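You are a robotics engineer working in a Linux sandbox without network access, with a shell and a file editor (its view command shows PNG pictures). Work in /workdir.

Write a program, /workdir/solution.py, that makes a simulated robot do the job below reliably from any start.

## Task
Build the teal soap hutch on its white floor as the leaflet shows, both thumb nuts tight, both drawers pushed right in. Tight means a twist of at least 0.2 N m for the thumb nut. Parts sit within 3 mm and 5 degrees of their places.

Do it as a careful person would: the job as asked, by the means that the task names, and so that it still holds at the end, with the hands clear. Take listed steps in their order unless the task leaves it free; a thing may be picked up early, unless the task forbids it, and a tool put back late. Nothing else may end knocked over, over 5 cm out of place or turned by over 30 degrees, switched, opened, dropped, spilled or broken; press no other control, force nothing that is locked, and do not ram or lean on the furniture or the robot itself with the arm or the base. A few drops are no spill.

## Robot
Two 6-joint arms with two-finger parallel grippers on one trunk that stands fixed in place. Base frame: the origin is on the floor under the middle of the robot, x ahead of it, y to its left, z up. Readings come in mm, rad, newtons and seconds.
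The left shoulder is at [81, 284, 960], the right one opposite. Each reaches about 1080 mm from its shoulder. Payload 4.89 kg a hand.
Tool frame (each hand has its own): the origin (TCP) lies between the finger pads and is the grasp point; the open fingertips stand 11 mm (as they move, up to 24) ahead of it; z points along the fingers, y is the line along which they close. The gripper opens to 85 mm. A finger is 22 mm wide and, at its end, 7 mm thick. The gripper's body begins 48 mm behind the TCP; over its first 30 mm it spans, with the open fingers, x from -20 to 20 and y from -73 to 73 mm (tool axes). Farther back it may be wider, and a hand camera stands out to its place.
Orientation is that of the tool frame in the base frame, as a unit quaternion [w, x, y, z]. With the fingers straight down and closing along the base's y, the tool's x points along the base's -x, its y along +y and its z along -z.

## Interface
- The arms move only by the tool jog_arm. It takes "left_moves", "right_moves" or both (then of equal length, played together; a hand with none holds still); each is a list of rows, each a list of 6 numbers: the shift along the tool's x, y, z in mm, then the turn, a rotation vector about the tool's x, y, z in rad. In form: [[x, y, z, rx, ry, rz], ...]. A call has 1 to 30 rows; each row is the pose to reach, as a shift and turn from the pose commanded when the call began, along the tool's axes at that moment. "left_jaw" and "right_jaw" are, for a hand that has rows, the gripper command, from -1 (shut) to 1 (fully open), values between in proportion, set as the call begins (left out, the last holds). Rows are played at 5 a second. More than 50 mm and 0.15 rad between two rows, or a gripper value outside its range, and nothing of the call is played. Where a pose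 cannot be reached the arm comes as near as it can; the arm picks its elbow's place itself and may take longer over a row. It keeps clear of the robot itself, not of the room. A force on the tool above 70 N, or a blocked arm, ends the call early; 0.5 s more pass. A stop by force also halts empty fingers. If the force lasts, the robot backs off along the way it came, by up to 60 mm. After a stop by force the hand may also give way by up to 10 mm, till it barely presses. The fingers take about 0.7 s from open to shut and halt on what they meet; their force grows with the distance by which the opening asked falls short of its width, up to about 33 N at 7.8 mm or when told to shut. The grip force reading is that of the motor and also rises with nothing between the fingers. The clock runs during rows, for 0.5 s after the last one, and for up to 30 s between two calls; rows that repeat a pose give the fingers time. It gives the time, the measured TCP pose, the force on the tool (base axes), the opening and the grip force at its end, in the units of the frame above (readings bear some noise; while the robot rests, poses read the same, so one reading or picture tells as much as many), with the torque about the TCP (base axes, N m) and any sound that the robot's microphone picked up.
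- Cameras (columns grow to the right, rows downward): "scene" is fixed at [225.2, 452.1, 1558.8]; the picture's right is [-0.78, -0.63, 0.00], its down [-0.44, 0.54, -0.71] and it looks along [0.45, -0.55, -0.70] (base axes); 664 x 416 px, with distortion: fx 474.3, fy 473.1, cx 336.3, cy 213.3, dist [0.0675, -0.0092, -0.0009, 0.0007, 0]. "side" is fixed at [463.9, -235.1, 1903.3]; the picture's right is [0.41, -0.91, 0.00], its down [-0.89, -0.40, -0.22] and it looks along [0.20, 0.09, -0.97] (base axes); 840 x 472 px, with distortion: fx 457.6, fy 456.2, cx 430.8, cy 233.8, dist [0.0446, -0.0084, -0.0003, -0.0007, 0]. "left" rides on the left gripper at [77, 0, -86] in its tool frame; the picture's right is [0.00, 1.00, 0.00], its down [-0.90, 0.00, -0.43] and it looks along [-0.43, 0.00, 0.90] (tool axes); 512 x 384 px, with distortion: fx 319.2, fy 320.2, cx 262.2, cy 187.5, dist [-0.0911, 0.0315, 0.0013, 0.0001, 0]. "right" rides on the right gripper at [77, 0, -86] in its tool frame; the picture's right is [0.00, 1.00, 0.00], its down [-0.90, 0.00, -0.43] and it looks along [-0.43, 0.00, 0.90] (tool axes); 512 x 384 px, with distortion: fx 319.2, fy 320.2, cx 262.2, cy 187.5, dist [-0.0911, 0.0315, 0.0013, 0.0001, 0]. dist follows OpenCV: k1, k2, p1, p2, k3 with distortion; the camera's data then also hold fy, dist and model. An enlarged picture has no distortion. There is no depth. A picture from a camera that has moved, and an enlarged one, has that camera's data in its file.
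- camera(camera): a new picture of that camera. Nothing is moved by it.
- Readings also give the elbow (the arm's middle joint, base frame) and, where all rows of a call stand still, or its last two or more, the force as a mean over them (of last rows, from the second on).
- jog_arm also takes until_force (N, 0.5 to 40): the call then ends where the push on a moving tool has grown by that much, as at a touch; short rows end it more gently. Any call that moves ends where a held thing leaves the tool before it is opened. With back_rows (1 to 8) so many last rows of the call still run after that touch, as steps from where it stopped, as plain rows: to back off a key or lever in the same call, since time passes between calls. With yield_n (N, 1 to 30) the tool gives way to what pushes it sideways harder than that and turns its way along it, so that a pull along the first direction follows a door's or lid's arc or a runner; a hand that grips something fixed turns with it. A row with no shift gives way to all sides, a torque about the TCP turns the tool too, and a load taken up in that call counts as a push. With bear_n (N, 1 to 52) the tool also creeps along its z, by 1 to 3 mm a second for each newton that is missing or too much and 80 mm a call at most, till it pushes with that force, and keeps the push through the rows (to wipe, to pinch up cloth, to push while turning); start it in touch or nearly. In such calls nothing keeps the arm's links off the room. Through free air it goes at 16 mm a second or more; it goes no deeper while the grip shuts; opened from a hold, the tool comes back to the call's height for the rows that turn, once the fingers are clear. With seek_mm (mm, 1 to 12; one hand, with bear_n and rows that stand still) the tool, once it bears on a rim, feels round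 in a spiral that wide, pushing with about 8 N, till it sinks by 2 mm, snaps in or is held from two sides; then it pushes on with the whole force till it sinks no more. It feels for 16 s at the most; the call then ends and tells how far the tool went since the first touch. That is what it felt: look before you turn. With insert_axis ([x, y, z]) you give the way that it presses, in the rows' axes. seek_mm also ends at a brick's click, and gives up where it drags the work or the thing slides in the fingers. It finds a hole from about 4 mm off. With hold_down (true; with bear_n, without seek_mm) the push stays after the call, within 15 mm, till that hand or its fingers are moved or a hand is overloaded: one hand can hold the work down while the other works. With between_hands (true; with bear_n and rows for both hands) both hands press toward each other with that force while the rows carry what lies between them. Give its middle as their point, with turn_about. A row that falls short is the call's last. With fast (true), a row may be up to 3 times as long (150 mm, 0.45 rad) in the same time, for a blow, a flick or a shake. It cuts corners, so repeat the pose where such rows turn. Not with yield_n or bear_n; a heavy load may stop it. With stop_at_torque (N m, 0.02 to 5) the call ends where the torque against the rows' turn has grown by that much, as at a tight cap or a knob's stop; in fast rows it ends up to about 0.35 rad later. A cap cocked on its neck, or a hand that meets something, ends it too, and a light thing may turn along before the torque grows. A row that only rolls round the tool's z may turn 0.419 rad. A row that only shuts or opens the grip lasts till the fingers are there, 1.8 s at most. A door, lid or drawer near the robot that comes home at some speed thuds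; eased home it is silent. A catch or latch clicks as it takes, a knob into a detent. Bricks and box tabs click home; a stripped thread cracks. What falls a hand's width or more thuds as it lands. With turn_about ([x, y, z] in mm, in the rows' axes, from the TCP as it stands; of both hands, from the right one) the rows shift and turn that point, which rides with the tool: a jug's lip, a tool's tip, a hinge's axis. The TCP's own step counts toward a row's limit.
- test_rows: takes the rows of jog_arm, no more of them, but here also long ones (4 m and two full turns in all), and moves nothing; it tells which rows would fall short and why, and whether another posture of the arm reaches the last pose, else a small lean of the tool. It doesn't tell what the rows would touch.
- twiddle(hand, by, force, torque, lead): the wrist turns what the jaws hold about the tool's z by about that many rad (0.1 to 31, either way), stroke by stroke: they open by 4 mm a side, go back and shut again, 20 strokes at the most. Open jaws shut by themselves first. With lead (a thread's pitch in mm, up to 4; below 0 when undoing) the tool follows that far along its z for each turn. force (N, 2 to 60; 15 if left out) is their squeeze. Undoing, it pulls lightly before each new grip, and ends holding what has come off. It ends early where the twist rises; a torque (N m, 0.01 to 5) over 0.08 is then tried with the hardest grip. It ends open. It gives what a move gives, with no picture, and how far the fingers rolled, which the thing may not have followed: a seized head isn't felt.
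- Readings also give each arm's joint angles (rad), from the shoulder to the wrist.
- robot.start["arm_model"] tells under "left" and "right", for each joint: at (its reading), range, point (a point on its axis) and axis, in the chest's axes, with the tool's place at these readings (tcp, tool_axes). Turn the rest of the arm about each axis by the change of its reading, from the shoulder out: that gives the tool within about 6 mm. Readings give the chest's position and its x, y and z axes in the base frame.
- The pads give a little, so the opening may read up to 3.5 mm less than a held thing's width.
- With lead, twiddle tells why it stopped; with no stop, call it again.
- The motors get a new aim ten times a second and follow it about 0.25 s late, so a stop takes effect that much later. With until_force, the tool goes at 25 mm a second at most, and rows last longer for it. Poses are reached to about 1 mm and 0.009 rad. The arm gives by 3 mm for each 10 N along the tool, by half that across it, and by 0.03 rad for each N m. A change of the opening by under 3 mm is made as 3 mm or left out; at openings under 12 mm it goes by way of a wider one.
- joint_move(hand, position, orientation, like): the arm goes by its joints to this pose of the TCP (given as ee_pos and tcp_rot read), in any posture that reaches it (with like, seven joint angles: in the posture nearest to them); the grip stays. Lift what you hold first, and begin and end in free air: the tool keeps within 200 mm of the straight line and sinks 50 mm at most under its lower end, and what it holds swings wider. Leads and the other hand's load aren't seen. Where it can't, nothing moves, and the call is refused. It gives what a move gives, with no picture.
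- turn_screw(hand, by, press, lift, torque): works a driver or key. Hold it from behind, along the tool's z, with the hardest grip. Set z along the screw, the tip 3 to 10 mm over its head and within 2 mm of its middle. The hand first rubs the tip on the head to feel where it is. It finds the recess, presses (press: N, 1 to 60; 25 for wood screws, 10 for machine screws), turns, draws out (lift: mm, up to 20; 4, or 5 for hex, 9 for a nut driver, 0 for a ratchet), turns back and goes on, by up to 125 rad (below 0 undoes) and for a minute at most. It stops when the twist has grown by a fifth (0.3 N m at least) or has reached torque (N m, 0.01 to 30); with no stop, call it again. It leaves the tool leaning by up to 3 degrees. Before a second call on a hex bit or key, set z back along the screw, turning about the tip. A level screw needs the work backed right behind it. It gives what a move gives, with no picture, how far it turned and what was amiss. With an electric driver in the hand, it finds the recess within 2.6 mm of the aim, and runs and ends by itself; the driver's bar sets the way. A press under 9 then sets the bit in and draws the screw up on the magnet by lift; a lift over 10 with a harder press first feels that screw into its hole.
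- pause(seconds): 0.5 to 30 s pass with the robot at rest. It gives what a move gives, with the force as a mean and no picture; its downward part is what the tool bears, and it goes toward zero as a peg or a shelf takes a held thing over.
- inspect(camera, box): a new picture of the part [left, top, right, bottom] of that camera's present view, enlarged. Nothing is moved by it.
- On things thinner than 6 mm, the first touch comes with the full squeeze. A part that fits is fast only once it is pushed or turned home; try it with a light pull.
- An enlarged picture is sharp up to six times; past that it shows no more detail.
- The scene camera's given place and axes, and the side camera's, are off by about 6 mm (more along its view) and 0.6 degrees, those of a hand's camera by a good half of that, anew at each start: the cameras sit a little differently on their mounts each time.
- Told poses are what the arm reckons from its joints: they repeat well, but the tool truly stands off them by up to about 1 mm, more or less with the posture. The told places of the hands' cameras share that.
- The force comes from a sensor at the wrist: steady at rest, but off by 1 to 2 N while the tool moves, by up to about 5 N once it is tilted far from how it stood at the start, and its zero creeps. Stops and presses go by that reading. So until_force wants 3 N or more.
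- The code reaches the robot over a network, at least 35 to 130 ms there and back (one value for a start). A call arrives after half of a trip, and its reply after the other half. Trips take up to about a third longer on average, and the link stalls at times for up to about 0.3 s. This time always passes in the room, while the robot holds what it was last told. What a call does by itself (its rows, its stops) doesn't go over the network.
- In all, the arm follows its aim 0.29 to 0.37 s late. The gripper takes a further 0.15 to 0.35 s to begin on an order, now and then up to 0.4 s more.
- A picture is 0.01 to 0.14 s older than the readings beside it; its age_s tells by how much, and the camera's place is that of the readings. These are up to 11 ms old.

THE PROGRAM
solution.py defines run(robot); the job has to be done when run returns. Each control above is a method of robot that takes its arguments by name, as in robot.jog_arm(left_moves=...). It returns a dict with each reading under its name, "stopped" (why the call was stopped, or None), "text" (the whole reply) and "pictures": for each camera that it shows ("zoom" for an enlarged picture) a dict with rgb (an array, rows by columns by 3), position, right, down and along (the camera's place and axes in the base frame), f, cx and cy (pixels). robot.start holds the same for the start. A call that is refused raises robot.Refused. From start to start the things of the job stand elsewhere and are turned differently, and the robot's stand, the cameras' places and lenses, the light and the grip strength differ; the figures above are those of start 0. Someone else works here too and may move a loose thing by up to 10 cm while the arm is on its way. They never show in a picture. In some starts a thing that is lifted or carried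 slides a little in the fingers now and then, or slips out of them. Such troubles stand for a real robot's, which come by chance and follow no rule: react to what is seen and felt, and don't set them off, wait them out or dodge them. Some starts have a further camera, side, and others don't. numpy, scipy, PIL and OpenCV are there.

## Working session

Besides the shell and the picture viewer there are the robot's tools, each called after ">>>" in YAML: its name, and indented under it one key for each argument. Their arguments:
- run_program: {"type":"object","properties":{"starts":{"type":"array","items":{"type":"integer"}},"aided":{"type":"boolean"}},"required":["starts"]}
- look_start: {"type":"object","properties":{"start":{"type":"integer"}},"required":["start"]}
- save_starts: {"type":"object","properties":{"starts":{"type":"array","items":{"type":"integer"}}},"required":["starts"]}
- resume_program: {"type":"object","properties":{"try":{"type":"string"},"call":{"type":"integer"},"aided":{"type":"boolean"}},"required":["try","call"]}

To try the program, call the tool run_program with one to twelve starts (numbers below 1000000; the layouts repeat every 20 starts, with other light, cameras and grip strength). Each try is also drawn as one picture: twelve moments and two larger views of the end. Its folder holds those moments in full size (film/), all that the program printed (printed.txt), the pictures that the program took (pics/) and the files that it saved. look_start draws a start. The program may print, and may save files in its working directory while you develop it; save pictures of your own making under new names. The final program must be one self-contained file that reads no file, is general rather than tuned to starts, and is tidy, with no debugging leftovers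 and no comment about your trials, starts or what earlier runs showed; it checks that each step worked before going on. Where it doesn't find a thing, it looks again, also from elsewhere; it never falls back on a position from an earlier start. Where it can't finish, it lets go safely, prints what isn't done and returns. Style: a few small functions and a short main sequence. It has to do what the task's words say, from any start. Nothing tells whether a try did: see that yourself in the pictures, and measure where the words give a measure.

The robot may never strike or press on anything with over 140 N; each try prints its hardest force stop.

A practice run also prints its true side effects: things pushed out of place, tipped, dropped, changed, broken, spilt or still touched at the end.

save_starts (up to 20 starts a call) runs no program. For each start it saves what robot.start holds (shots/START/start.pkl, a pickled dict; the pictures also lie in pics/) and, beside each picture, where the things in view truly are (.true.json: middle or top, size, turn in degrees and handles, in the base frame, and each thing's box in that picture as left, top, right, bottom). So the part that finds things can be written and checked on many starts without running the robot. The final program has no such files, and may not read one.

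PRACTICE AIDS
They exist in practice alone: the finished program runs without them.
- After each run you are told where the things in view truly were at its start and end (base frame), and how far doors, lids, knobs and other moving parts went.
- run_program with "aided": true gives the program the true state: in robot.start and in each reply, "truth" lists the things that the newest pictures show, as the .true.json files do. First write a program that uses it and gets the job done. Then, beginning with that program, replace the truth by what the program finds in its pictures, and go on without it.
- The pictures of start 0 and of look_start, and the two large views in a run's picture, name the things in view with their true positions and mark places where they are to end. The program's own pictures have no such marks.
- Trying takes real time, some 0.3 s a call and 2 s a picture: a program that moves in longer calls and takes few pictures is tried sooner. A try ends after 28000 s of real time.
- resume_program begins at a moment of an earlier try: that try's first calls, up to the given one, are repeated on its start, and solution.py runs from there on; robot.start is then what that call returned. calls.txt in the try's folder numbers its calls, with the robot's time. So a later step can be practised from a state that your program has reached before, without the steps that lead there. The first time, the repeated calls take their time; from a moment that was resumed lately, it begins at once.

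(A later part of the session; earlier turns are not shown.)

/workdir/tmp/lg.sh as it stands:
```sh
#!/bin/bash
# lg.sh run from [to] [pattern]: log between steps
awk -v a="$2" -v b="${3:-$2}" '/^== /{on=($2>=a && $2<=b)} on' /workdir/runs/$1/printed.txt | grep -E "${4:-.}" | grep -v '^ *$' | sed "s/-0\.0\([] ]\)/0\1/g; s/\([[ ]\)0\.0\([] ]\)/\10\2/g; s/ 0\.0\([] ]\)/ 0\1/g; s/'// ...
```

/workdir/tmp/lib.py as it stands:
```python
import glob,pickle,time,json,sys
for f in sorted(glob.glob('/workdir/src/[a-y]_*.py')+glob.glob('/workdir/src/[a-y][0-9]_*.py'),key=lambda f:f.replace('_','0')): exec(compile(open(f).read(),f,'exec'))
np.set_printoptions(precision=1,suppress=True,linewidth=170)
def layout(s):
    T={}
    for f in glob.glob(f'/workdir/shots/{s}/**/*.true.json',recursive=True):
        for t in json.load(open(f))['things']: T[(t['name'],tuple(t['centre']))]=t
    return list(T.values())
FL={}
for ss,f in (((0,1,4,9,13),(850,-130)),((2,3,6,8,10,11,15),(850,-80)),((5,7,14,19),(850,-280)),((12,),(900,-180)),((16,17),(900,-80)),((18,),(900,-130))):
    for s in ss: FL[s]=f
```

```bash
cd /workdir; cat src/a_geom.py; cat src/e_find.py
```

```text
"""Builds the soap hutch in the leaflet's order, guided by the two hand cameras.

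Lengths are in mm and poses are 4 x 4 matrices in the base frame. A part's own axes are those
that it has in the finished hutch: x to the back, y to the left, z up.
"""
import collections
import contextlib
import copy
import functools
import itertools

import cv2
import numpy as np
from scipy.linalg import eigh
from scipy.spatial.distance import cdist
from scipy.spatial.transform import Rotation

X, Y, Z = np.eye(3)
SAME = np.eye(4)
BENCH = 740.0


class Failure(Exception):
    """What ends the job."""


class Trouble(Failure):
    """A step that did not work, but may be tried again."""


class Blocked(Trouble):
    """A move through free air that did not get there."""


# ---------------------------------------------------------------- poses

def shift(x=0.0, y=0.0, z=0.0):
    pose = np.eye(4)
    pose[:3, 3] = x, y, z
    return pose


def twist(step):
    """The pose that shifts by step[:3] and turns by the rotation vector step[3:]."""
    pose = shift(*step[:3])
    pose[:3, :3] = cv2.Rodrigues(np.array(step[3:], float))[0]
    return pose


def turn(axis, degrees):
    pose = np.eye(4)
    pose[:3, :3] = cv2.Rodrigues(axis * np.radians(degrees))[0]
    return pose


def turn_at(point, axis, degrees):
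    return shift(*point) @ turn(axis, degrees) @ inv(shift(*point))


def fingers_down(yaw, tilt):
    """The tool with its fingers down, tilted forward about the line along which they close."""
    return turn(Z, yaw) @ turn(Y, 180 - tilt)


def inv(pose):
    return np.linalg.inv(pose)


def step_between(a, b):
    """The shift and turn that lead from pose a to pose b, along the axes of a."""
    way = inv(a) @ b
    return np.r_[way[:3, 3], Rotation.from_matrix(way[:3, :3]).as_rotvec()]


def apart(a, b):
    """How far two poses lie apart, in mm and degrees."""
    step = step_between(a, b)
    return np.linalg.norm(step[:3]), np.degrees(np.linalg.norm(step[3:]))


def placed(pose, points):
    return np.asarray(points) @ pose[:3, :3].T + pose[:3, 3]


def unit(v):
    return v / np.maximum(np.linalg.norm(v, axis=-1, keepdims=True), 1e-9)


# ---------------------------------------------------------------- shapes

def loft(colour, outlines, axis, levels):
    """The faces and edges of a solid that has these outlines at rising levels along the axis 0, 1 or 2."""
    rings = np.array([np.insert(np.array(outline, float), axis, level, 1) for outline, level in zip(outlines, levels)])
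    up = np.eye(3)[axis]
    if np.cross(rings[0], np.roll(rings[0], -1, 0)).sum(0) @ up < 0:
        rings = rings[:, ::-1]
    ahead = np.roll(rings, -1, 1)
    sides = unit(np.cross(ahead[:-1] - rings[:-1], rings[1:] - rings[:-1]))
    normals = np.concatenate([[sides[0] * 0 - up], sides, [sides[0] * 0 + up]])
    faces, edges = [(rings[0], -up, colour, False), (rings[-1], up, colour, False)], []
    for k, i in np.ndindex(rings.shape[:2]):
        edges.append((rings[k, i], ahead[k, i], normals[k, i], normals[k + 1, i]))
        if k < len(sides):
            rounded = max(sides[k, i] @ sides[k, i - 1], sides[k, i] @ sides[k, (i + 1) % len(rings[k])]) > 0.8
            faces.append((np.array([rings[k, i], ahead[k, i], ahead[k + 1, i], rings[k + 1, i]]), sides[k, i], colour, rounded))
            edges.append((rings[k, i], rings[k + 1, i], sides[k, i - 1], sides[k, i]))
    return faces, edges


def prism(colour, outline, axis, low, high):
    return loft(colour, [outline] * 2, axis, sorted((low, high)))


def box(colour, xs, ys, zs):
    return prism(colour, [(xs[0], ys[0]), (xs[1], ys[0]), (xs[1], ys[1]), (xs[0], ys[1])], 2, *zs)


def arc(centre, radius, start, end, count):
    angles = np.radians(np.linspace(start, end, count))
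    return list(np.c_[np.cos(angles), np.sin(angles)] * radius + centre)


def peg(colour, centre, width, axis, low, high):
    return prism(colour, arc(centre, width / 2, 0, 342, 20), axis, low, high)


def turned(colour, centre, widths, levels):
    return loft(colour, [arc(centre, width / 2, 0, 342, 20) for width in widths], 2, levels)


def unmarked(solid):
    """A solid that hides and bars things, but whose own edges are not looked for."""
    faces, edges = solid
    return faces, [(a, b, 0 * a, 0 * b) for a, b, _, _ in edges]


def moved(pose, solids):
    axes = pose[:3, :3]
    return [([(placed(pose, corners), axes @ normal, *look) for corners, normal, *look in faces],
             [(*placed(pose, (a, b)), axes @ one, axes @ other) for a, b, one, other in edges]) for faces, edges in solids]


def both(size):
    return -size / 2, size / 2


class Thing:
    """A rigid thing made of prisms, with its pose as last measured."""

    def __init__(self, name, solids, pose=None):
        self.name, self.solids, self.pose = name, solids, pose
        self.faces = [face for faces, _ in solids for face in faces]
        self.edges = np.array([edge for _, edges in solids for edge in edges])
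        ends = [np.array(edges)[:, :2].reshape(-1, 3) for _, edges in solids]
        self.boxes = np.array([(corners.min(0), corners.max(0)) for corners in ends])
        self.dots = np.vstack([np.linspace(a, b, int(np.linalg.norm(b - a) / 12) + 2) for a, b, _, _ in self.edges])
        self.dots = self.dots[np.unique(np.round(self.dots / 3), axis=0, return_index=True)[1]]
        self.corners = np.array(list(itertools.product(*zip(self.dots.min(0), self.dots.max(0)))))

    def points(self):
        return placed(self.pose, self.dots)

    def distance(self, points):
        """How far each point lies outside the boxes round the solids."""
        local = placed(inv(self.pose), points)[:, None]
        out = np.maximum(self.boxes[:, 0] - local, local - self.boxes[:, 1])
        return (np.linalg.norm(np.maximum(out, 0), axis=2) + np.minimum(out.max(2), 0)).min(1)

    def at(self, pose):
        """The same thing, thought of as lying elsewhere."""
        other = copy.copy(self)
        other.pose = pose
        return other


# ---------------------------------------------------------------- finding the parts

LYING = np.array([4, 4, 0.3, 1e-4, 1e-4, 0.04])
LEVELS = (0, 8, 17, FLOOR_TOP + 69, FLOOR_TOP + CHEEK_HEIGHT + 15)  # of the bench and of the parts that things can fall on
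SEEN = 0.4  # the likeness from which a thing counts as found
STILL_THERE = 0.28  # that which will do where it is expected
SURE = 0.6  # and that at which a search ends at once
OVERVIEWS = [(613, 12, ((330, -260), (30, -560))), (720, -4, ((430, -130), (170, -430))), (520, 20, ((230, -330), (-70, -630)))]


def overview(cell, number):
    """Takes pictures of the whole bench, from one of a few sets of places."""
    x, tilt, pairs = OVERVIEWS[number]
    for places in pairs:
        for arm, y in sorted(zip(cell.arms, places), key=lambda pair: -abs(pair[1])):
            arm.travel(shift(x, y, BENCH + 420) @ fingers_down(0, tilt), WIDE)
        for arm in cell.arms:
            picture = arm.snap()
            cell.shots[arm].append(picture)
            if cell.first_shots.setdefault((arm, places), picture) is not picture:
                picture.compare(cell.first_shots[arm, places])


def look_round(cell, thing, enlarged=False, arm=None):
    """Pictures of a thing and what stands round it, from several sides, by the nearer arm if none is named."""
    arm, pictures = arm or min(cell.arms, key=lambda arm: abs(arm.shoulder[1, 3] - thing.pose[1, 3])), []
    arm.other.park()
    for yaw, pitch, distance in ((0, 25, 260), (70, 50, 340), (0, 55, 420), (-70, 50, 340)):
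        arm.watch(placed(thing.pose, thing.corners), fingers_down(yaw, pitch)[:3, 2], distance)
        pictures.append(arm.snap(surroundings(thing, [thing.pose]), thing.detail) if enlarged else arm.snap())
    return pictures


def surroundings(thing, poses):
    """Points that a picture has to hold to show a thing in these poses with what is next to it."""
    rim = thing.corners + 15 * np.sign(thing.corners - thing.corners.mean(0))
    return np.vstack([placed(pose, rim) for pose in poses])


def clearances(cell, thing, pose):
    """How far the thing's points, in this pose, would be from the bench and all other things; below 0 they are inside."""
    points = placed(pose, np.vstack([thing.dots, thing.boxes.mean(1)]))
    return np.min([points[:, 2] - BENCH, *(other.distance(points) for other in cell.others(thing) + cell.fences)], axis=0)


def likeliest(cell, survey, thing, lies, count):
    """The poses, out of these ways to lie, at which the survey shows the thing best and it would rest on something."""
    low, high = cell.span[0] - (0, 50), cell.span[1] + (0, 50)
    poses = (pose for pose in survey.guesses(thing, lies) if (low < pose[:2, 3]).all() and (pose[:2, 3] < high).all())
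    return list(itertools.islice((pose for pose in poses if -5 < clearances(cell, thing, pose).min() < 7), count))


def best_first(options):
    return sorted(options, key=lambda option: -option[0])


def find(cell, thing, lies):
    """Finds a thing in the pictures so far, or else in further ones from elsewhere."""
    for number in (1, 2, None):
        survey = Survey(sum(cell.shots.values(), []), cell.things)
        options = best_first(likeness(survey.pictures, thing.at(pose), cell.things, LYING, wobble=(1.5, 0.004))
                             for pose in likeliest(cell, survey, thing, lies, 5))
        if options and options[0][0] > SEEN:
            thing.pose = options[0][1]
            return cell.things.append(thing)
        if number:
            overview(cell, number)
    raise Failure(f"the {thing.name} was not found")


def find_rack(cell, rack, lies, slots):
    """Finds a rack by its looks together with those of the parts in its slots."""
    loaded = Thing(rack.name, rack.solids + [solid for part, slot in slots.items() for solid in moved(slot, part.solids)])
    find(cell, loaded, lies)
    for thing, slot in {rack: SAME, **slots}.items():
        thing.pose = loaded.pose @ slot
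    cell.things[-1:] = rack, *slots


def calibrate(cell, arm):
    """Finds how the camera sits on its hand, and with that more exactly where the things are."""
    spreads = {thing: LYING / 3 for thing in cell.things}
    arm.mount = arm.mount @ fit(cell.shots[arm], [], spreads, wobble=(0.3, 0.0007), mount=(3, 0.006))[1]


def deal_out(parts):
    """Parts that are alike keep their order from right to left."""
    poses = sorted((part.pose for part in parts), key=lambda pose: pose[1, 3])
    for part, pose in zip(sorted(parts, key=lambda part: part.home.pose[1, 3]), poses):
        part.pose = pose


def find_all(cell, parts):
    """Finds the floor and all parts, the large ones first."""
    dowels, (right, left, back, board, bar, top), nuts, drawers = parts[:4], parts[4:10], parts[10:12], parts[12:]
    overview(cell, 0)
    find(cell, cell.floor, flat())
    cell.fences = [Thing("leaflet", [box("white", (200, 400), both(1400), (0, 280))], cell.floor.pose)]
    for arm in cell.arms:
        calibrate(cell, arm)
    for part in (top, board, *drawers):
        find(cell, part, part.lies)
    find_rack(cell, Thing("comb", comb_shape()), flat(5), {right: SAME, left: shift(0, 70), back: shift(5, 135.5) @ turn(Z, 90)})
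    cell.unseen = []
    for arm, middle in zip(cell.arms, (right, cell.floor)):
        cell.shots[arm] += look_round(cell, middle, arm=arm)
        for _ in range(2):
            calibrate(cell, arm)
    for part in nuts:
        find(cell, part, part.lies)
    find_rack(cell, Thing("rests", rests_shape()), flat(29, 3, 180), {bar: SAME})
    find_rack(cell, Thing("dowel strip", strip_shape()), flat(5, span=180), {part: shift(0, y) for part, y in zip(dowels, PEGS)})
    for alike in (dowels, nuts, drawers):
        deal_out(alike)
    settle(cell, parts)


def settle(cell, parts):
    points = np.vstack([thing.points()[:, :2] for thing in cell.things])
    cell.span = points.min(0) - 15, points.max(0)
    for part in parts:
        part.home = part.home._replace(pose=cell.floor.pose @ part.home.pose)


# ---------------------------------------------------------------- finding a part again

def refit(cell, pictures, part, pose, wobble):
    """Fits a part that may lie aslant. An upright pose is a little likelier, one in the air or inside things much less so."""
    spread = np.repeat([5, max(0.07, 8 / part.size)], 3)
    for scale in (1, 0.4):
        score, pose = likeness(pictures, part.at(pose), cell.others(part), spread * scale, wobble=wobble)
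    pose = max((pose @ alike for alike in part.alike), key=lambda pose: round(pose[2, 2], 1))
    gaps, sunk = clearances(cell, part, pose), BENCH - placed(pose, part.dots)[:, 2].min()
    amiss = max(gaps.min() - 6, -gaps.min() - 2 - part.sinks * pose[2, 2] ** 2, sunk - 1, 0)
    return (score + 0.03 * pose[2, 2] - 0.05 * amiss) * ((gaps < 1.5).mean() < 0.8), pose


def suspects(cell, part, hunches):
    """Poses at which a lost part may lie, each with how well it fits there; the best come first."""
    survey = Survey(sum(cell.shots.values(), []), cell.others(part))
    poses = likeliest(cell, survey, part, part.lies, 3)
    if part.falls:
        poses += likeliest(cell, survey, part, [shift(z=BENCH + level) @ fall for level in LEVELS for fall in part.falls], 10)
    else:
        bounds = (*cell.span[0] - 50, BENCH), (*cell.span[1] + 50, BENCH + 250)
        poses += tumbled(survey.pictures, part, cell.others(part) + cell.fences, bounds)[:12]
    options = [refit(cell, survey.pictures, part, pose, (1.5, 0.004)) for pose in hunches + poses]
    return best_first((score * (1 if k < len(hunches) else 0.4 + 0.6 * fresh_share(survey.pictures, part.at(pose))), pose)
                      for k, (score, pose) in enumerate(options))


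def close_look(cell, part):
    """Fits a suspect from close by; a small part is tried in each way that it can lie."""
    pictures, middle = look_round(cell, part, True), part.corners.mean(0)
    poses = [shift(*placed(part.pose, middle) - placed(fall, middle)) @ fall for fall in part.falls if part.size < 50]
    return best_first(refit(cell, pictures, part, pose, (0.7, 0.001)) for pose in [part.pose, *poses])[0]


def search(cell, part, origin):
    """Finds a part that has been moved or has fallen since it lay at origin."""
    cell.shots, last, found = {arm: [] for arm in cell.arms}, part.pose, [(0, part.pose)]
    for number in range(len(OVERVIEWS)):
        overview(cell, number)
        if number == 1:
            cell.shots[None] = look_round(cell, part.at(shift(*last[:2, 3], BENCH)))
        for score, part.pose in suspects(cell, part, [origin, last, part.home.pose])[:2]:
            if score > STILL_THERE and found[0][0] < SURE:
                found = best_first([*found, close_look(cell, part)])
        score, part.pose = found[0]
        if score > SURE - 0.07 * number:
            return
    raise Failure(f"the {part.name} was not found again")
```

```bash
cd /workdir; cat src/zdev.py | head -135; cat tmp/lc.sh; ls runs | tail -8; ls runs/026* | head -30
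```

```text
# ================= dev harness
import pickle, base64, time, traceback, os
np.set_printoptions(precision=1, suppress=True, linewidth=200)
DEG = np.array([1, 1, 1, 57.3, 57.3, 57.3])
def fmt(v, n=1): return "[" + " ".join(f"{x:.{n}f}" for x in np.ravel(v)) + "]"
class Counted:
    def __init__(s, robot, n=0): s.robot, s.n, s.start, s.Refused, s.truth, s.last = robot, n, robot.start, robot.Refused, [], None
    def __getattr__(s, name):
        def f(**kw):
            s.n += 1; r = getattr(s.robot, name)(**kw); s.truth = r.get("truth", s.truth)
            if name == "inspect": s.last = r["pictures"]["zoom"]["rgb"]
            return r
        return f
R = None; EVENTS = []; DUMP = True
_call = Arm.call
def call_logged(self, control, **o):
    try: st = _call(self, control, **o)
    except Trouble as e:
        print(f"  #{R.n} LOST {e} at {fmt(self.pose[:3, 3])} ", [l for l in self.cell.reading['text'].split("\n") if "heard" in l]); EVENTS.append(f"LOST#{R.n}"); raise
    rows = o.get(self.name + "_moves", [[0] * 6])
    ex = {k: (np.round(v, 2).tolist()) for k, v in o.items() if not k.endswith("_moves") and k != "hand"}
    extra = [l for l in self.cell.reading["text"].split("\n") if not any(l.startswith(w) for w in ("stopped", "t:", "left_", "right_", "chest", "truth", "left joints", "right joints"))]
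    print(f"  #{R.n} t{self.cell.reading['t']:.0f} {self.name[0]} n{len(rows)} {fmt(np.array(rows[-1]) * DEG)} {ex or ''} -> {fmt(self.pose[:3, 3])} F{fmt(self.read('ft_force'))} T{fmt(self.read('ft_torque'), 2)} o{self.opening:.1f} g{float(self.read('gripper_force')):.0f} {(st or '')[:22] + (st or '')[28:75]} {' '.join(extra).replace('approached as far as the arm can', '')[:200]}")
    return st
Arm.call = call_logged
_snap = Arm.snap
def snap_logged(self, *a):
    p = _snap(self, *a); p.rgb, p.n = R.last, R.n
    if DUMP: pickle.dump(dict(png=cv2.imencode(".jpg", p.rgb, [1, 97])[1], f=p.f, centre=p.centre, pose=p.pose, hands=[(a.opening, a.pose) for a in self.cell.arms], things=[(t.name, t.pose, t in self.cell.hutch) for t in self.cell.things], truth=R.truth), open(f"snap{R.n:04d}.pkl", "wb"))
    return p
Arm.snap = snap_logged
def overlay(p, things, scene, k=1):
    im = p.rgb[:, :, ::-1].copy(); r = render(p, things + [t for t in scene if t not in things])
    for t in things:
        pts, px, ac, st, ap = outline(p, t, r)
        if not len(pts): continue
        o, w = nearest_peaks(contrast(p, px, ac, st, 4), np.zeros(len(px)), 0.8)
        for q, ww in zip(px, w):
            u, v = np.round(q).astype(int); im[v, u] = (0, 255, 0) if ww > 0.2 else (0, 0, 255)
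    return im[::-1, ::-1]
_fit = fit; FITS = {}
def fit(pictures, scene, spreads, anchors=(), *a, **kw):
    before = {t: t.pose for t in spreads}; pb = [p.pose for p in pictures]
    out = _fit(pictures, scene, spreads, anchors, *a, **kw)
    if len(pictures) <= 3:
        print(f"  fit#{R.n}", *[f"{t.name} {out[0][t]:.2f} moved{fmt(step_between(before[t], t.pose) * DEG)}" for t in spreads], "cams", *[fmt(np.array(apart(a, p.pose)), 2) for a, p in zip(pb, pictures)])
        FITS[R.n] = max(FITS.get(R.n, 0), sum(out[0][t] for t in spreads))
        if spreads and FITS[R.n] == sum(out[0][t] for t in spreads): cv2.imwrite(f"fit{R.n:04d}.jpg", np.hstack([overlay(p, [*spreads, *anchors], scene) for p in pictures]), [1, 92])
    return out
_choose = choose
def choose(cell, part, *a):
    t0 = time.time(); pl = _choose(cell, part, *a)
    if len(a) < 2: print(f" plan {part.name}:", pl and f"{pl.arm.name} cost {pl.cost:.1f} pt {fmt(pl.grip.point, 0)} tilt {np.degrees(np.arccos(-pl.grip.pose[2, 2])):.0f} lean {np.degrees(np.arccos(min(1, pl.way.held[0][2, 2]))):.0f} {pl.way.finish.__name__}", f"{time.time() - t0:.1f}s")
    return pl
_best_first = best_first
def best_first(options):
    c = _best_first(options)
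    print(" cands", *[f"{s:.2f}@{fmt(p[:3, 3], 0)}{np.degrees(np.arctan2(p[1, 0], p[0, 0])):.0f}/{np.degrees(np.arccos(min(1, p[2, 2]))):.0f}" for s, p in c[:4]])
    return c
_look_round = look_round; LOOKS = []
def look_round(*a, **k):
    LOOKS[:] = _look_round(*a, **k); return list(LOOKS)
_close_look = close_look
def close_look(cell, part):
    r, P = _close_look(cell, part)
    print(f"  close look#{R.n} {r:.2f}", fmt(placed(P, part.corners.mean(0))), fmt(P[:3, 2], 2)); cv2.imwrite(f"fit{R.n:04d}.jpg", np.hstack([overlay(p, [part.at(P)], cell.others(part)) for p in LOOKS]), [1, 92])
    return r, P
def all_parts():
    return [*[dowel(h) for h in HOLES], cheek("right cheek", -1), cheek("left cheek", 1), panel(), shelf(), rod(), roof(), nut(-1), nut(1), drawer(1), drawer(-1)]
def save_state(cell, parts, k):
    st = dict(span=cell.span, n=R.n, k=k, poses=[p.pose for p in parts], floor=cell.floor.pose, racks={t.name: t.pose for t in cell.things}, fences=[(t.name, t.boxes, t.pose) for t in cell.fences],
              arms=[(a.mount, a.camera, a.lens.f, a.lens.centre) for a in cell.arms])
    open(f"state{k}.json", "w").write(__import__("json").dumps(base64.b64encode(pickle.dumps(st)).decode()))
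def load_state(robot, st):
    blank = dict(f=320, cx=256, cy=192, rgb=np.zeros((384, 512, 3)), position=[0, 0, 0], right=X, down=Y, along=Z)
    robot.start = dict(robot.start, pictures=dict(left=blank, right=blank)); cell = Cell(robot); parts = all_parts()
    for a, v in zip(cell.arms, st["arms"]): a.mount, a.camera, a.lens.f, a.lens.centre = v
    for p, P in zip(parts, st["poses"]): p.pose = P
    cell.floor.pose = st["floor"]; cell.things = [cell.floor, *(Thing(n, f(), st["racks"][n]) for n, f in (("dowel strip", strip_shape), ("comb", comb_shape), ("rests", rests_shape))), *parts]; cell.hutch += parts[:st["k"]]
    cell.fences = [Thing(n, [box("wood", *b.T) for b in bs], P) for n, bs, P in st["fences"]]
    cell.unseen = []; settle(cell, parts); cell.span = st.get("span", cell.span)
    return cell, parts
_follow = follow
def follow(arm, poses, finish):
    name = arm.load.name; r = _follow(arm, poses, finish)
    if not r: EVENTS.append(f"jam {name[:7]}#{R.n}")
    return r
_likeness = likeness
def likeness(pictures, *a, **k):
    r = _likeness(pictures, *a, **k)
    if len(pictures) <= 3: print(f"     like {r[0]:.2f}")
    return r
TN = {"dowel": "hutch dowel", "shelf": "divided shelf", "rod": "gallery rod", "roof": "hutch roof", "drawer": "token drawer", "floor": "hutch floor"}
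def true_of(t, pose=None):
    c = placed(t.pose if pose is None else pose, [0, 0, 14.75] if t.name == "floor" else t.corners.mean(0)); L = [q for q in (R.truth or []) if q["name"] == TN.get(t.name, t.name)]
    q = min(L, key=lambda q: np.linalg.norm(c - q["centre"]), default=None)
    return (np.full(3, np.nan), None) if q is None else (c - q["centre"], q)
_measure = measure
def measure(cell, plan, part, *a, **k):
    r = _measure(cell, plan, part, *a, **k); e, q = true_of(part); m = [true_of(t)[0] for t in cell.hutch if t.name in plan.goal.mates]
    m = [x for x in m if np.isfinite(x).all()]
    if q: print(f"  meas#{R.n} {part.name} {'held' if plan.arm.load else 'free'} err {fmt(e)} rel {fmt(e - np.mean(m, 0)) if m else ''} tilt {q['tilt']} yaw {q['yaw']} vs goal {fmt(step_between(plan.goal.pose, part.pose) * DEG)}")
    return r
_search = search
def search(cell, part, *a):
    EVENTS.append(f"search {part.name[:7]}#{R.n}")
    try: return _search(cell, part, *a)
    finally: print("  truth", [(q["centre"], q["yaw"], q["tilt"]) for q in R.truth or [] if q["name"] == TN.get(part.name, part.name)], "mine", fmt(placed(part.pose, part.corners.mean(0))))
def run(robot):
    global R
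    st = pickle.loads(base64.b64decode(STATE)) if STATE else None
    R = Counted(robot, st["n"] if st else 0); summary = []; t0 = time.time()
    try:
        if st: cell, parts = load_state(R, st)
        else:
            cell = Cell(R); parts = all_parts(); find_all(cell, parts)
            print(f"floor {fmt(step_between(SAME, cell.floor.pose) * DEG)} mounts " + " ".join(fmt(step_between(SAME, a.mount) * DEG) for a in cell.arms))
            print("== -1 room"); handle(cell, parts[9], functools.partial(way_aside, built=parts[:9]))
        for k in range(st["k"] if st else 0, UPTO):
            save_state(cell, parts, k); n0 = R.n; print(f"== {k} {parts[k].name} from call {R.n}")
            handle(cell, parts[k], way_home)
            summary.append(f"{k}#{n0}:{offset(parts[k], parts[k].home.pose):.1f}")
            parts[k].pose = parts[k].home.pose; cell.hutch.append(parts[k])
        save_state(cell, parts, UPTO)
        summary.append(f"end #{R.n}")
    except Exception as e:
        summary.append(f"FAILED #{R.n} " + "".join(traceback.format_exception(e)[-2:])[-260:])
    for arm in cell.arms: stand_clear(arm)
    print((" " * 60 + "\n") * 0 + " " * 60 * PAD + "\n" + " ".join(summary), "|", ", ".join(EVENTS), f"real {time.time() - t0:.0f}s")
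#!/bin/bash
# compact log
W=400 /workdir/tmp/lg.sh "$@" | grep -v "  like\|fit#" | sed -E 's/ t[0-9]+ ([lr]) n([0-9]+) \[[^]]*\]/ \1\2/; s/until_force/uf/; s/stop_at_torque/st/; s/stopped in row ([0-9]+) \([a-z]*\): the (force on the tool|torque).*/STOP\1/; s/ g[0-9]+ / /; s/ vs goal//; s/^ *//; s/ +$//; s/thumb nut/nut/' | cut -c1-${W:-150}
026_start85
026_start86
026_start87
026_start92
026_start94
026_start96
026_start97
026_start98
runs/026_start80:
calls.txt
film
film.png
fit0008.jpg
fit0028.jpg
fit0036.jpg
fit0041.jpg
fit0049.jpg
fit0052.jpg
fit0061.jpg
fit0066.jpg
fit0074.jpg
fit0078.jpg
fit0086.jpg
fit0091.jpg
fit0099.jpg
fit0102.jpg
fit0110.jpg
fit0116.jpg
fit0124.jpg
fit0128.jpg
fit0136.jpg
fit0141.jpg
fit0149.jpg
fit0152.jpg
fit0160.jpg
fit0166.jpg
fit0174.jpg
fit0177.jpg
```

```bash
cd /workdir; for r in runs/02[3-6]*; do f=$r/printed.txt; awk -v r=$(basename $r) '/^== 9 /{on=1} /^== 10 /{on=0} on&&/plan roof/{p=$0} on&&/jaw.: -1/&&!g{match($0,/ g[0-9]+/); g=substr($0,RSTART,RLENGTH)} on&&/meas.*held/&&!m{m=$0; sub(/.*tilt/,"tilt",m); m=substr(m,1,75)} END{if(p)print r, substr(p,12,42), g, m}' $f; done
```

```text
023_start44  right cost 5.0 pt [0 0 4] tilt 30 lean 0   g29 tilt 1 yaw -91.0 vs goal [-15.4 2.7 57.6 -0.0 -1.2 -0.7]
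023_start47  right cost 3.7 pt [0 0 4] tilt 20 lean 0   g40 tilt 0 yaw -90.0 vs goal [-14.3 3.5 59.0 0.0 -0.3 0.2]
023_start48  right cost 6.7 pt [0 -30 4] tilt 30 lean   g43 
023_start52  right cost 13.8 pt [0 -30 4] tilt 30 lean  g45 tilt 4 yaw -90.0 vs goal [-16.9 0.5 61.2 0.1 -3.8 -0.3]
023_start56  right cost 14.7 pt [0 -90 4] tilt 40 lean  g39 tilt 4 yaw -90.0 vs goal [-15.8 1.1 60.7 -0.2 -4.0 -0.1]
023_start58  right cost 14.7 pt [0 -60 4] tilt 30 lean  g29 tilt 4 yaw -90.0 vs goal [-15.3 0.7 61.1 0.0 -3.6 0.2]
025_start62  right cost 6.8 pt [0 -30 4] tilt 30 lean   g31 tilt 1 yaw -91.0 vs goal [-14.0 -0.2 58.2 -0.1 -0.8 -0.8]
025_start65  right cost 3.5 pt [0 0 4] tilt 20 lean 0   g33 tilt 0 yaw -90.0 vs goal [-16.8 -1.1 58.4 0.1 0.1 0.2]
025_start67  right cost 3.7 pt [0 0 4] tilt 20 lean 0   g40 tilt 0 yaw -90.0 vs goal [-15.7 3.5 58.7 -0.3 -0.1 -0.1]
025_start69  left cost 16.0 pt [0 90 4] tilt 50 lean 2  g29 tilt 3 yaw -90.0 vs goal [-15.3 0.1 58.0 1.4 -2.0 0.1]
025_start72  right cost 15.2 pt [0 -30 4] tilt 30 lean  g21 tilt 5 yaw -91.0 vs goal [-14.4 -0.8 59.7 -0.1 -4.3 -0.8]
025_start74  right cost 3.5 pt [0 0 4] tilt 20 lean 0   g21 tilt 0 yaw -90.0 vs goal [-18.5 -0.7 58.5 0.4 0.2 0.2]
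025_start77  right cost 18.7 pt [0 -90 4] tilt 30 lean  g40 tilt 4 yaw -90.0 vs goal [-14.2 -0.2 61.5 0.1 -4.2 -0.5]
025_start78  right cost 15.4 pt [0 -90 4] tilt 40 lean  g41 tilt 4 yaw -90.0 vs goal [-13.8 -0.6 61.7 -0.2 -3.8 -0.2]
026_start80  right cost 4.7 pt [0 0 4] tilt 30 lean 0   g43 tilt 1 yaw -90.0 vs goal [-15.1 0.5 58.1 0.5 0.3 -0.3]
026_start81  right cost 4.6 pt [0 0 4] tilt 30 lean 0   g35 tilt 0 yaw -90.0 vs goal [-14.9 0.1 58.7 0.3 -0.2 0.1]
026_start82  right cost 6.6 pt [0 -30 4] tilt 30 lean   g43 tilt 0 yaw -90.0 vs goal [-16.2 -0.8 59.1 0.3 0.2 -0.1]
026_start83  right cost 5.8 pt [0 -30 4] tilt 30 lean   g24 tilt 0 yaw -91.0 vs goal [-16.3 -0.2 58.4 0.1 -0.3 -0.4]
026_start85  right cost 3.5 pt [0 0 4] tilt 20 lean 0   g32 tilt 0 yaw -90.0 vs goal [-17.5 0.4 58.5 0.1 0.1 0.1]
026_start86  None 1.7s  
026_start94  right cost 3.6 pt [0 0 4] tilt 20 lean 0   g36 tilt 0 yaw -90.0 vs goal [-14.8 0.5 59.2 0.4 -0.1 -0.2]
026_start96  right cost 15.9 pt [0 -90 4] tilt 40 lean  g26 tilt 4 yaw -90.0 vs goal [-15.4 -1.2 60.5 -0.2 -3.9 -0.1]
026_start97  None 0.2s  g24 tilt 38 yaw -91.0 vs goal [-19.2 -4.5 50.9 -2.3 -3.2 0.6]
026_start98  right cost 14.4 pt [0 -60 4] tilt 30 lean  g42 tilt 4 yaw -90.0 vs goal [-16.4 1.5 62.3 0.3 -4.1 -0.2]
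```

```bash
cd /workdir/tmp; cat p3.py; cat feas.py | head -40; cat d2.py; ls ../runs/026_start92 | tail -5; W=170 ./lc.sh 026_start92 6 7 | head -60
```

```text
from feas import *
for s in map(int,sys.argv[1:]):
    c,parts=nominal(s)
    for p in parts[:6]: p.pose=p.home.pose
    p=parts[6]; t0=time.time(); pl=choose(c,p,p.home); a=pl.arm; f=a.other; H=p.home.pose; o=''
    sp=min(a.spare(q@pl.grip.pose) for q in pl.way.held+list(pl.way.after))
    if pl.way.finish is stand_up:
        poses = [p.home.pose @ shift(x, 0, z) @ fingers_down(0, tilt) @ shift(11, 0, -fingertip(WIDE)) for x, z, tilt in ((-190, 150, 70), (11, 144, 70), (11, 90, 55), (10, 20, 40), (-20, 24, 40))]
        o=[round(f.gaps(q,WIDE,c.obstacles(p)).min()) for q in poses], round(f.gaps(poses[0],WIDE,[],balls=a.balls(pl.way.held[-1]@pl.grip.pose))[-1]), round(min(f.spare(q) for q in poses))
    else: o=a.gaps(pl.way.after[-1]@pl.grip.pose,20,c.obstacles(p)).min().round(1)
    print(s,FL[s],a.name,round(pl.cost,1),pl.grip.point,'tilt',round(np.degrees(np.arccos(-pl.grip.pose[2,2]))),'lean',round(np.degrees(np.arccos(pl.way.held[0][2,2]))),pl.way.finish.__name__,round(sp),o,round(time.time()-t0),flush=True)
from lib import *
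class C(Cell):
    def __init__(s): pass
import os; ONLY=[x for x in os.environ.get('ONLY','').split(',') if x]
def nominal(s):
    c=C(); c.reading=pickle.load(open(f'/workdir/shots/{s}/start.pkl','rb')); c.arms=[Arm(c,'left',1),Arm(c,'right',-1)]
    F=shift(*FL[s],740); c.floor=Thing('floor',floor_shape(),F); T=layout(s)
    P=lambda t:shift(*t['centre'][:2],740)@turn(Z,t['yaw']+90)
    get=lambda n:sorted([t for t in T if t['name']==n],key=lambda t:t['centre'][1])
    parts=[]
    def add(p,pose): p.pose=pose; parts.append(p)
    for h,y in zip(HOLES,PEGS): add(dowel(h),F@shift(-200,355+y,5))
    add(cheek('right cheek',-1),F@shift(-20,279.5,5)); add(cheek('left cheek',1),F@shift(-20,349.5,5))
    add(panel(),F@shift(-15,415,5)@turn(Z,90))
    for t in get('divided shelf')[:1]: add(shelf(),P(t))
    add(rod(),F@shift(-5,215,29)@turn(Z,90))
    for t in get('hutch roof')[:1]: add(roof(),P(t))
    for t,side in zip(get('thumb nut'),(-1,1)): add(nut(side),P(t))
    for t,side in zip(get('token drawer')[::-1],(1,-1)): add(drawer(side),P(t)@shift(8.5))
    c.things=[c.floor,Thing('dowel strip',strip_shape(),F@shift(-200,355,5)),Thing('comb',comb_shape(),parts[4].pose),Thing('rests',rests_shape(),parts[8].pose)]+parts
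    c.fences=[Thing("leaflet", [box("white", (200, 400), both(1400), (0, 280))], F)]; c.unseen=[]; settle(c,parts)
    return c,parts
if __name__=='__main__':
  for s in map(int,sys.argv[1:]):
    c,parts=nominal(s); o=f'{s} {FL[s]}'
    def show(p,pl):
        a=pl.arm; tk=p.pose@pl.take@pl.grip.pose; tilt=np.degrees(np.arccos(-pl.grip.pose[2,2])); lean=np.degrees(np.arccos(min(1,pl.way.held[0][2,2])))
        return f'{p.name}: {a.name[0]} c{pl.cost:.1f} {pl.grip.point} t{tilt:.0f} l{lean:.0f} sp{a.spare(tk):.0f}/{min(a.spare(w@pl.grip.pose) for w in pl.way.held+pl.way.after):.0f} roll {a.posture(tk)[5]:.0f}/{a.posture(pl.way.held[-1]@pl.grip.pose)[5]:.0f}'
    def move(cell,pl,p):
        global o
        o+=f'\n   DETOUR {show(p,pl)} by {pl.goal.pose[:2,3]-p.pose[:2,3]} yaw {np.degrees(np.arctan2(pl.goal.pose[1,0],pl.goal.pose[0,0])):.0f} {time.time()-t0:.0f}s'; p.pose=pl.goal.pose
    import lib; lib.move=move
    t0=time.time()
    if not ONLY or 'roof' in ONLY: make_room(c,parts)
    for p in parts:
        if p.name in ('dowel',) or (ONLY and p.name not in ONLY): p.pose=p.home.pose; continue
        t0=time.time(); pl=choose(c,p,p.home)
        if pl is None:
            try: move(c,detour(c,p),p); pl=choose(c,p,p.home)
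            except Trouble: pass
from feas import *
def cell_at(run,layout,n):
    c,parts=nominal(layout); d=pickle.load(open(f'/workdir/runs/{run}/snap{n:04d}.pkl','rb'))
    pool=list(c.things)
    for name,P,h in d['things']:
        t=min([t for t in pool if t.name==name],key=lambda t:min(np.linalg.norm(t.pose[:2,3]-P[:2,3]),np.linalg.norm(t.home.pose[:2,3]-P[:2,3]) if h and hasattr(t,'home') else 1e9)); pool.remove(t); t.pose=P
    return c,parts
def why(c,part,grips):
    for g in grips:
        for arm in c.arms:
            best=None
            for al in part.alike:
                pose=part.pose@al@g.pose; near=[pose,pose@shift(z=-30),pose@shift(z=-70)]; sp=min(arm.spare(p) for p in near)
                if sp<4: continue
                G=np.min([arm.gaps(p,wider(g),c.obstacles()) for p in near],0); k=G.argmin()
                o=(G[k],(['bench']+[t.name for t in c.obstacles()])[k],round(sp))
                best=o if best is None else max(best,o)
            print(g.width,g.point,round(np.degrees(np.arccos(-g.pose[2,2]))),arm.name,best)
if __name__=='__main__':
    c,parts=cell_at('026_start87',7,51); p=parts[0]
    ax=unit(np.array([-0.98,0.18,0])); p.pose=shift(712.3,-29.2,743.8)@turn(Z,169.6)@turn(Y,90)@shift(z=-17.5)
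    why(c,p,[g for g in p.grips if g.cost>=RARE])
    print(c.span)
    for spot in itertools.islice(spots(c,p,p.rests[0]),12):
        with imagined({p:spot.pose}): on=choose(c,p,p.home,40)
        pl=choose(c,p,spot,RARE+14); print(spot.pose[:3,3],spot.pose[:3,2],on and on.cost,pl and pl.cost)
state2.json
state3.json
state4.json
state5.json
state6.json
== 6 back panel from call 193
plan back panel: right cost 21.8 pt [0 60 126] tilt 50 lean 18 stand_up 7.9s
#194 l30 {jaw: 1.0} -> [430.6 471.5 1208.7] F[-1.3 0.2 -0.8] T[0.00 -0.17 0.01] o85.0
#195 l3 {jaw: 1.0} -> [430.8 471.1 1159.3] F[-1.4 -0.2 -0.6] T[0.02 -0.18 0.03] o85.0
#196 r29 {jaw: -0.53} -> [759.9 234.4 939.9] F[-0.6 0 -3.5] T[0.02 -0.45 0.09] o20.0
#198 r1  -> [775.4 233.5 926.2] F[-1.1 0.1 -3.9] T[-0.01 -0.53 0.06] o20.0
#199 r10 {uf: 8} -> [811.5 233.4 894.5] F[-0.8 -0.5 -3.5] T[0.05 -0.47 0.13] o20.0
#200 r3 {jaw: -1.0} -> [811.5 233.5 894.6] F[-0.5 -0.1 -3.1] T[0.10 -0.43 0.15] o6.0
#201 r5  -> [811.7 233.1 939.7] F[-0.6 -0.3 -5.5] T[0.04 -0.39 0.10] o6.0
#202 r30  -> [838.9 -21.0 1213.5] F[0.1 0.7 -3.7] T[-0.07 -0.02 0.00] o6.0
#203 r30  -> [889.3 -249.2 1166.7] F[-0.1 0.5 -3.1] T[-0.03 0.00 0.01] o6.0
#204 r3  -> [912.9 -254.6 1101.1] F[-0.4 0.4 -3.6] T[0.04 -0.04 -0.03] o6.0
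#205 l24 {jaw: 1.0} -> [720.8 -47.4 1102.7] F[-3.5 3.2 -1.1] T[-0.39 -0.35 -0.09] o85.0
meas#207 back panel held err [0.3 -0.9 0.2] rel [-0.2 0.3 0.1] tilt 18 yaw 90.0 [-14.1 -0.4 200.7 27.9 -0.3 -177.6]
#208 r4  -> [928.8 -253.9 1074.0] F[-0.4 0.2 -3.5] T[0.06 -0.05 -0.02] o6.0
#211 l10 {jaw: 1.0} -> [892.1 78.8 1088.7] F[-0.6 2.5 -0.9] T[-0.36 -0.04 -0.07] o85.0
meas#212 back panel held err [0.1 -1.3 1.2] rel [-0.5 -0.1 1.1] tilt 18 yaw 90.0 [1.8 0.5 173.8 28.1 -0.1 -177.5]
#213 r1 {uf: 7} -> [928.5 -254.0 1073.4] F[-0.3 0.4 -3.8] T[0.08 -0.04 -0.02] o6.0
#214 r9 {uf: 7} -> [928.2 -254.4 1064.7] F[-1.3 1.2 0.2] T[-0.12 -0.05 -0.01] o6.0
#215 r3 {uf: 7} -> [925.1 -254.2 1062.1] F[0.2 0.9 -1.3] T[0.26 -0.26 0.13] o6.0
meas#217 back panel held err [1.0 -1.4 0.1] rel [0.5 0.3 1.0] tilt 19 yaw 90.0 [0.8 -0.4 162.1 29.3 0.3 -177.6]
feet [-3.4 -4.3]
#218 r3 {jaw: -0.62} -> [925.3 -254.1 1061.9] F[-0.7 0.7 -2.3] T[0.13 -0.09 -0.04] o16.0
#219 r5 {jaw: -0.11} -> [941.6 -252.6 1067.7] F[-1.1 0.5 -1.8] T[0.08 -0.11 -0.09] o38.0
#220 r27 {uf: 5} -> [973.0 -253.1 1074.4] F[-0.8 0.2 -3.0] T[0.26 -0.19 -0.06] o38.0
#221 l9 {jaw: 1.0} -> [774.8 -67.4 1056.8] F[-2.5 2.1 -0.9] T[-0.29 -0.30 -0.03] o85.0
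meas#223 back panel free err [63.6 22.4 230.3] rel [63.6 -75.4 165.7] tilt 88 yaw 96.0 [-0.7 4.1 173.9 0 0 0.9]
#224 r26 {uf: 5} -> [925.8 -253.8 1061.2] F[0.1 0.7 -2.1] T[0.12 -0.04 0.01] o38.0
#225 r3 {jaw: -1.0} -> [925.8 -253.8 1061.3] F[0.1 0.6 -1.9] T[0.10 -0.03 0.01] o0.0
Trying again: the back panel is stuck in its grooves.
#226 r8 {uf: 5} -> [917.1 -284.7 1086.0] F[-0.4 0.5 -2.6] T[0.18 -0.08 -0.05] o0.0
#227 l15 {jaw: 1.0} -> [612.3 330.1 1159.7] F[-1.3 -0.7 -0.5] T[0.11 -0.16 0.02] o85.0
#228 r17 {jaw: 1.0} -> [613.4 -260.6 1160.1] F[0.1 0.2 -1.0] T[-0.02 -0.02 0.01] o84.8
#231 r10 {jaw: 1.0} -> [612.6 -559.5 1159.5] F[0.2 0.2 -1.0] T[-0.02 0.01 0.01] o84.8
#232 l11 {jaw: 1.0} -> [612.8 29.8 1160.1] F[-1.2 0.4 -0.3] T[-0.05 -0.14 -0.01] o85.0
cands 0.25@[968 -179 927]2/0 0.13@[979 -179 767]-4/14 0.12@[813 -377 885]122/77 0.03@[812 -342 873]108/79
#235 l13 {jaw: 1.0} -> [720.3 430.2 1159.7] F[0 -0.7 -0.4] T[0.12 0.00 -0.02] o85.0
#236 r16 {jaw: 1.0} -> [720.4 -130.0 1159.6] F[0.2 0 -0.3] T[0.01 0.02 0.00] o84.8
#239 r10 {jaw: 1.0} -> [720.1 -429.5 1159.7] F[0.2 0.5 0.1] T[-0.06 0.02 0.00] o84.8
#240 l9 {jaw: 1.0} -> [720.6 169.6 1159.2] F[0 0.3 0.2] T[-0.03 0.02 -0.01] o85.0
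#243 l16 {jaw: 1.0} -> [430.5 470.0 1159.8] F[-0.9 -0.2 -0.4] T[0.04 -0.11 0.01] o85.0
#244 r12 {jaw: 1.0} -> [901.2 -176.6 963.0] F[-0.2 -0.1 -1.3] T[0.02 -0.09 0.05] o84.8
#246 r21 {jaw: 1.0} -> [908.3 -415.1 1051.6] F[0.2 0.2 -0.9] T[0.00 0.04 0.04] o84.8
#248 r16 {jaw: 1.0} -> [744.2 -177.2 1040.3] F[-0.1 -0.2 -2.9] T[0.05 -0.24 0.05] o84.8
#250 r9 {jaw: 1.0} -> [857.4 -61.1 992.3] F[-0.4 -0.7 -1.5] T[0.03 -0.18 0.09] o84.8
cands 0.25@[971 -180 926]-0/2 0.05@[900 -610 743]1/4 0.01@[885 231 750]92/1 -0.00@[1142 -222 849]-174/91
#252 r17 {jaw: 1.0} -> [520.2 -330.3 1159.2] F[0 0.3 -1.6] T[-0.01 -0.08 0.03] o84.8
#253 l10 {jaw: 1.0} -> [520.4 230.2 1159.5] F[-2.1 1.2 -0.6] T[-0.16 -0.26 -0.03] o85.0
#256 r10 {jaw: 1.0} -> [520.1 -630.0 1159.6] F[0.6 0.1 -1.5] T[0.00 0.02 0.03] o84.8
#257 l11 {jaw: 1.0} -> [519.7 -70.3 1160.2] F[-2.3 0.7 -0.8] T[-0.10 -0.30 0.00] o85.0
cands 0.28@[971 -179 927]-1/1 0.08@[886 234 749]90/1 -0.00@[1135 -223 849]-175/89 -0.04@[1083 -269 884]-67/88
truth [([909.0, -200.0, 783.0], 96.0, 90)] mine [972.6 -177.6 1013.3]
#260 l23 {jaw: 1.0} -> [430.1 470.4 1159.2] F[-0.8 0.3 -0.9] T[-0.04 -0.10 0.01] o85.0
#261 r7 {jaw: 1.0} -> [429.6 -469.8 1160.0] F[0.1 0 -0.9] T[0.01 0.00 0.02] o84.8
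0#49:0.2 1#73:0.4 2#97:0.3 3#121:0.2 4#145:1.1 5#169:0.9 FAILED #259   File "solution.py", line 1304, in search
raise Failure(f"the {part.name} was not found again")
<run_path>.Failure: the back panel was not found again
| search back pa#226 real 1598s
```

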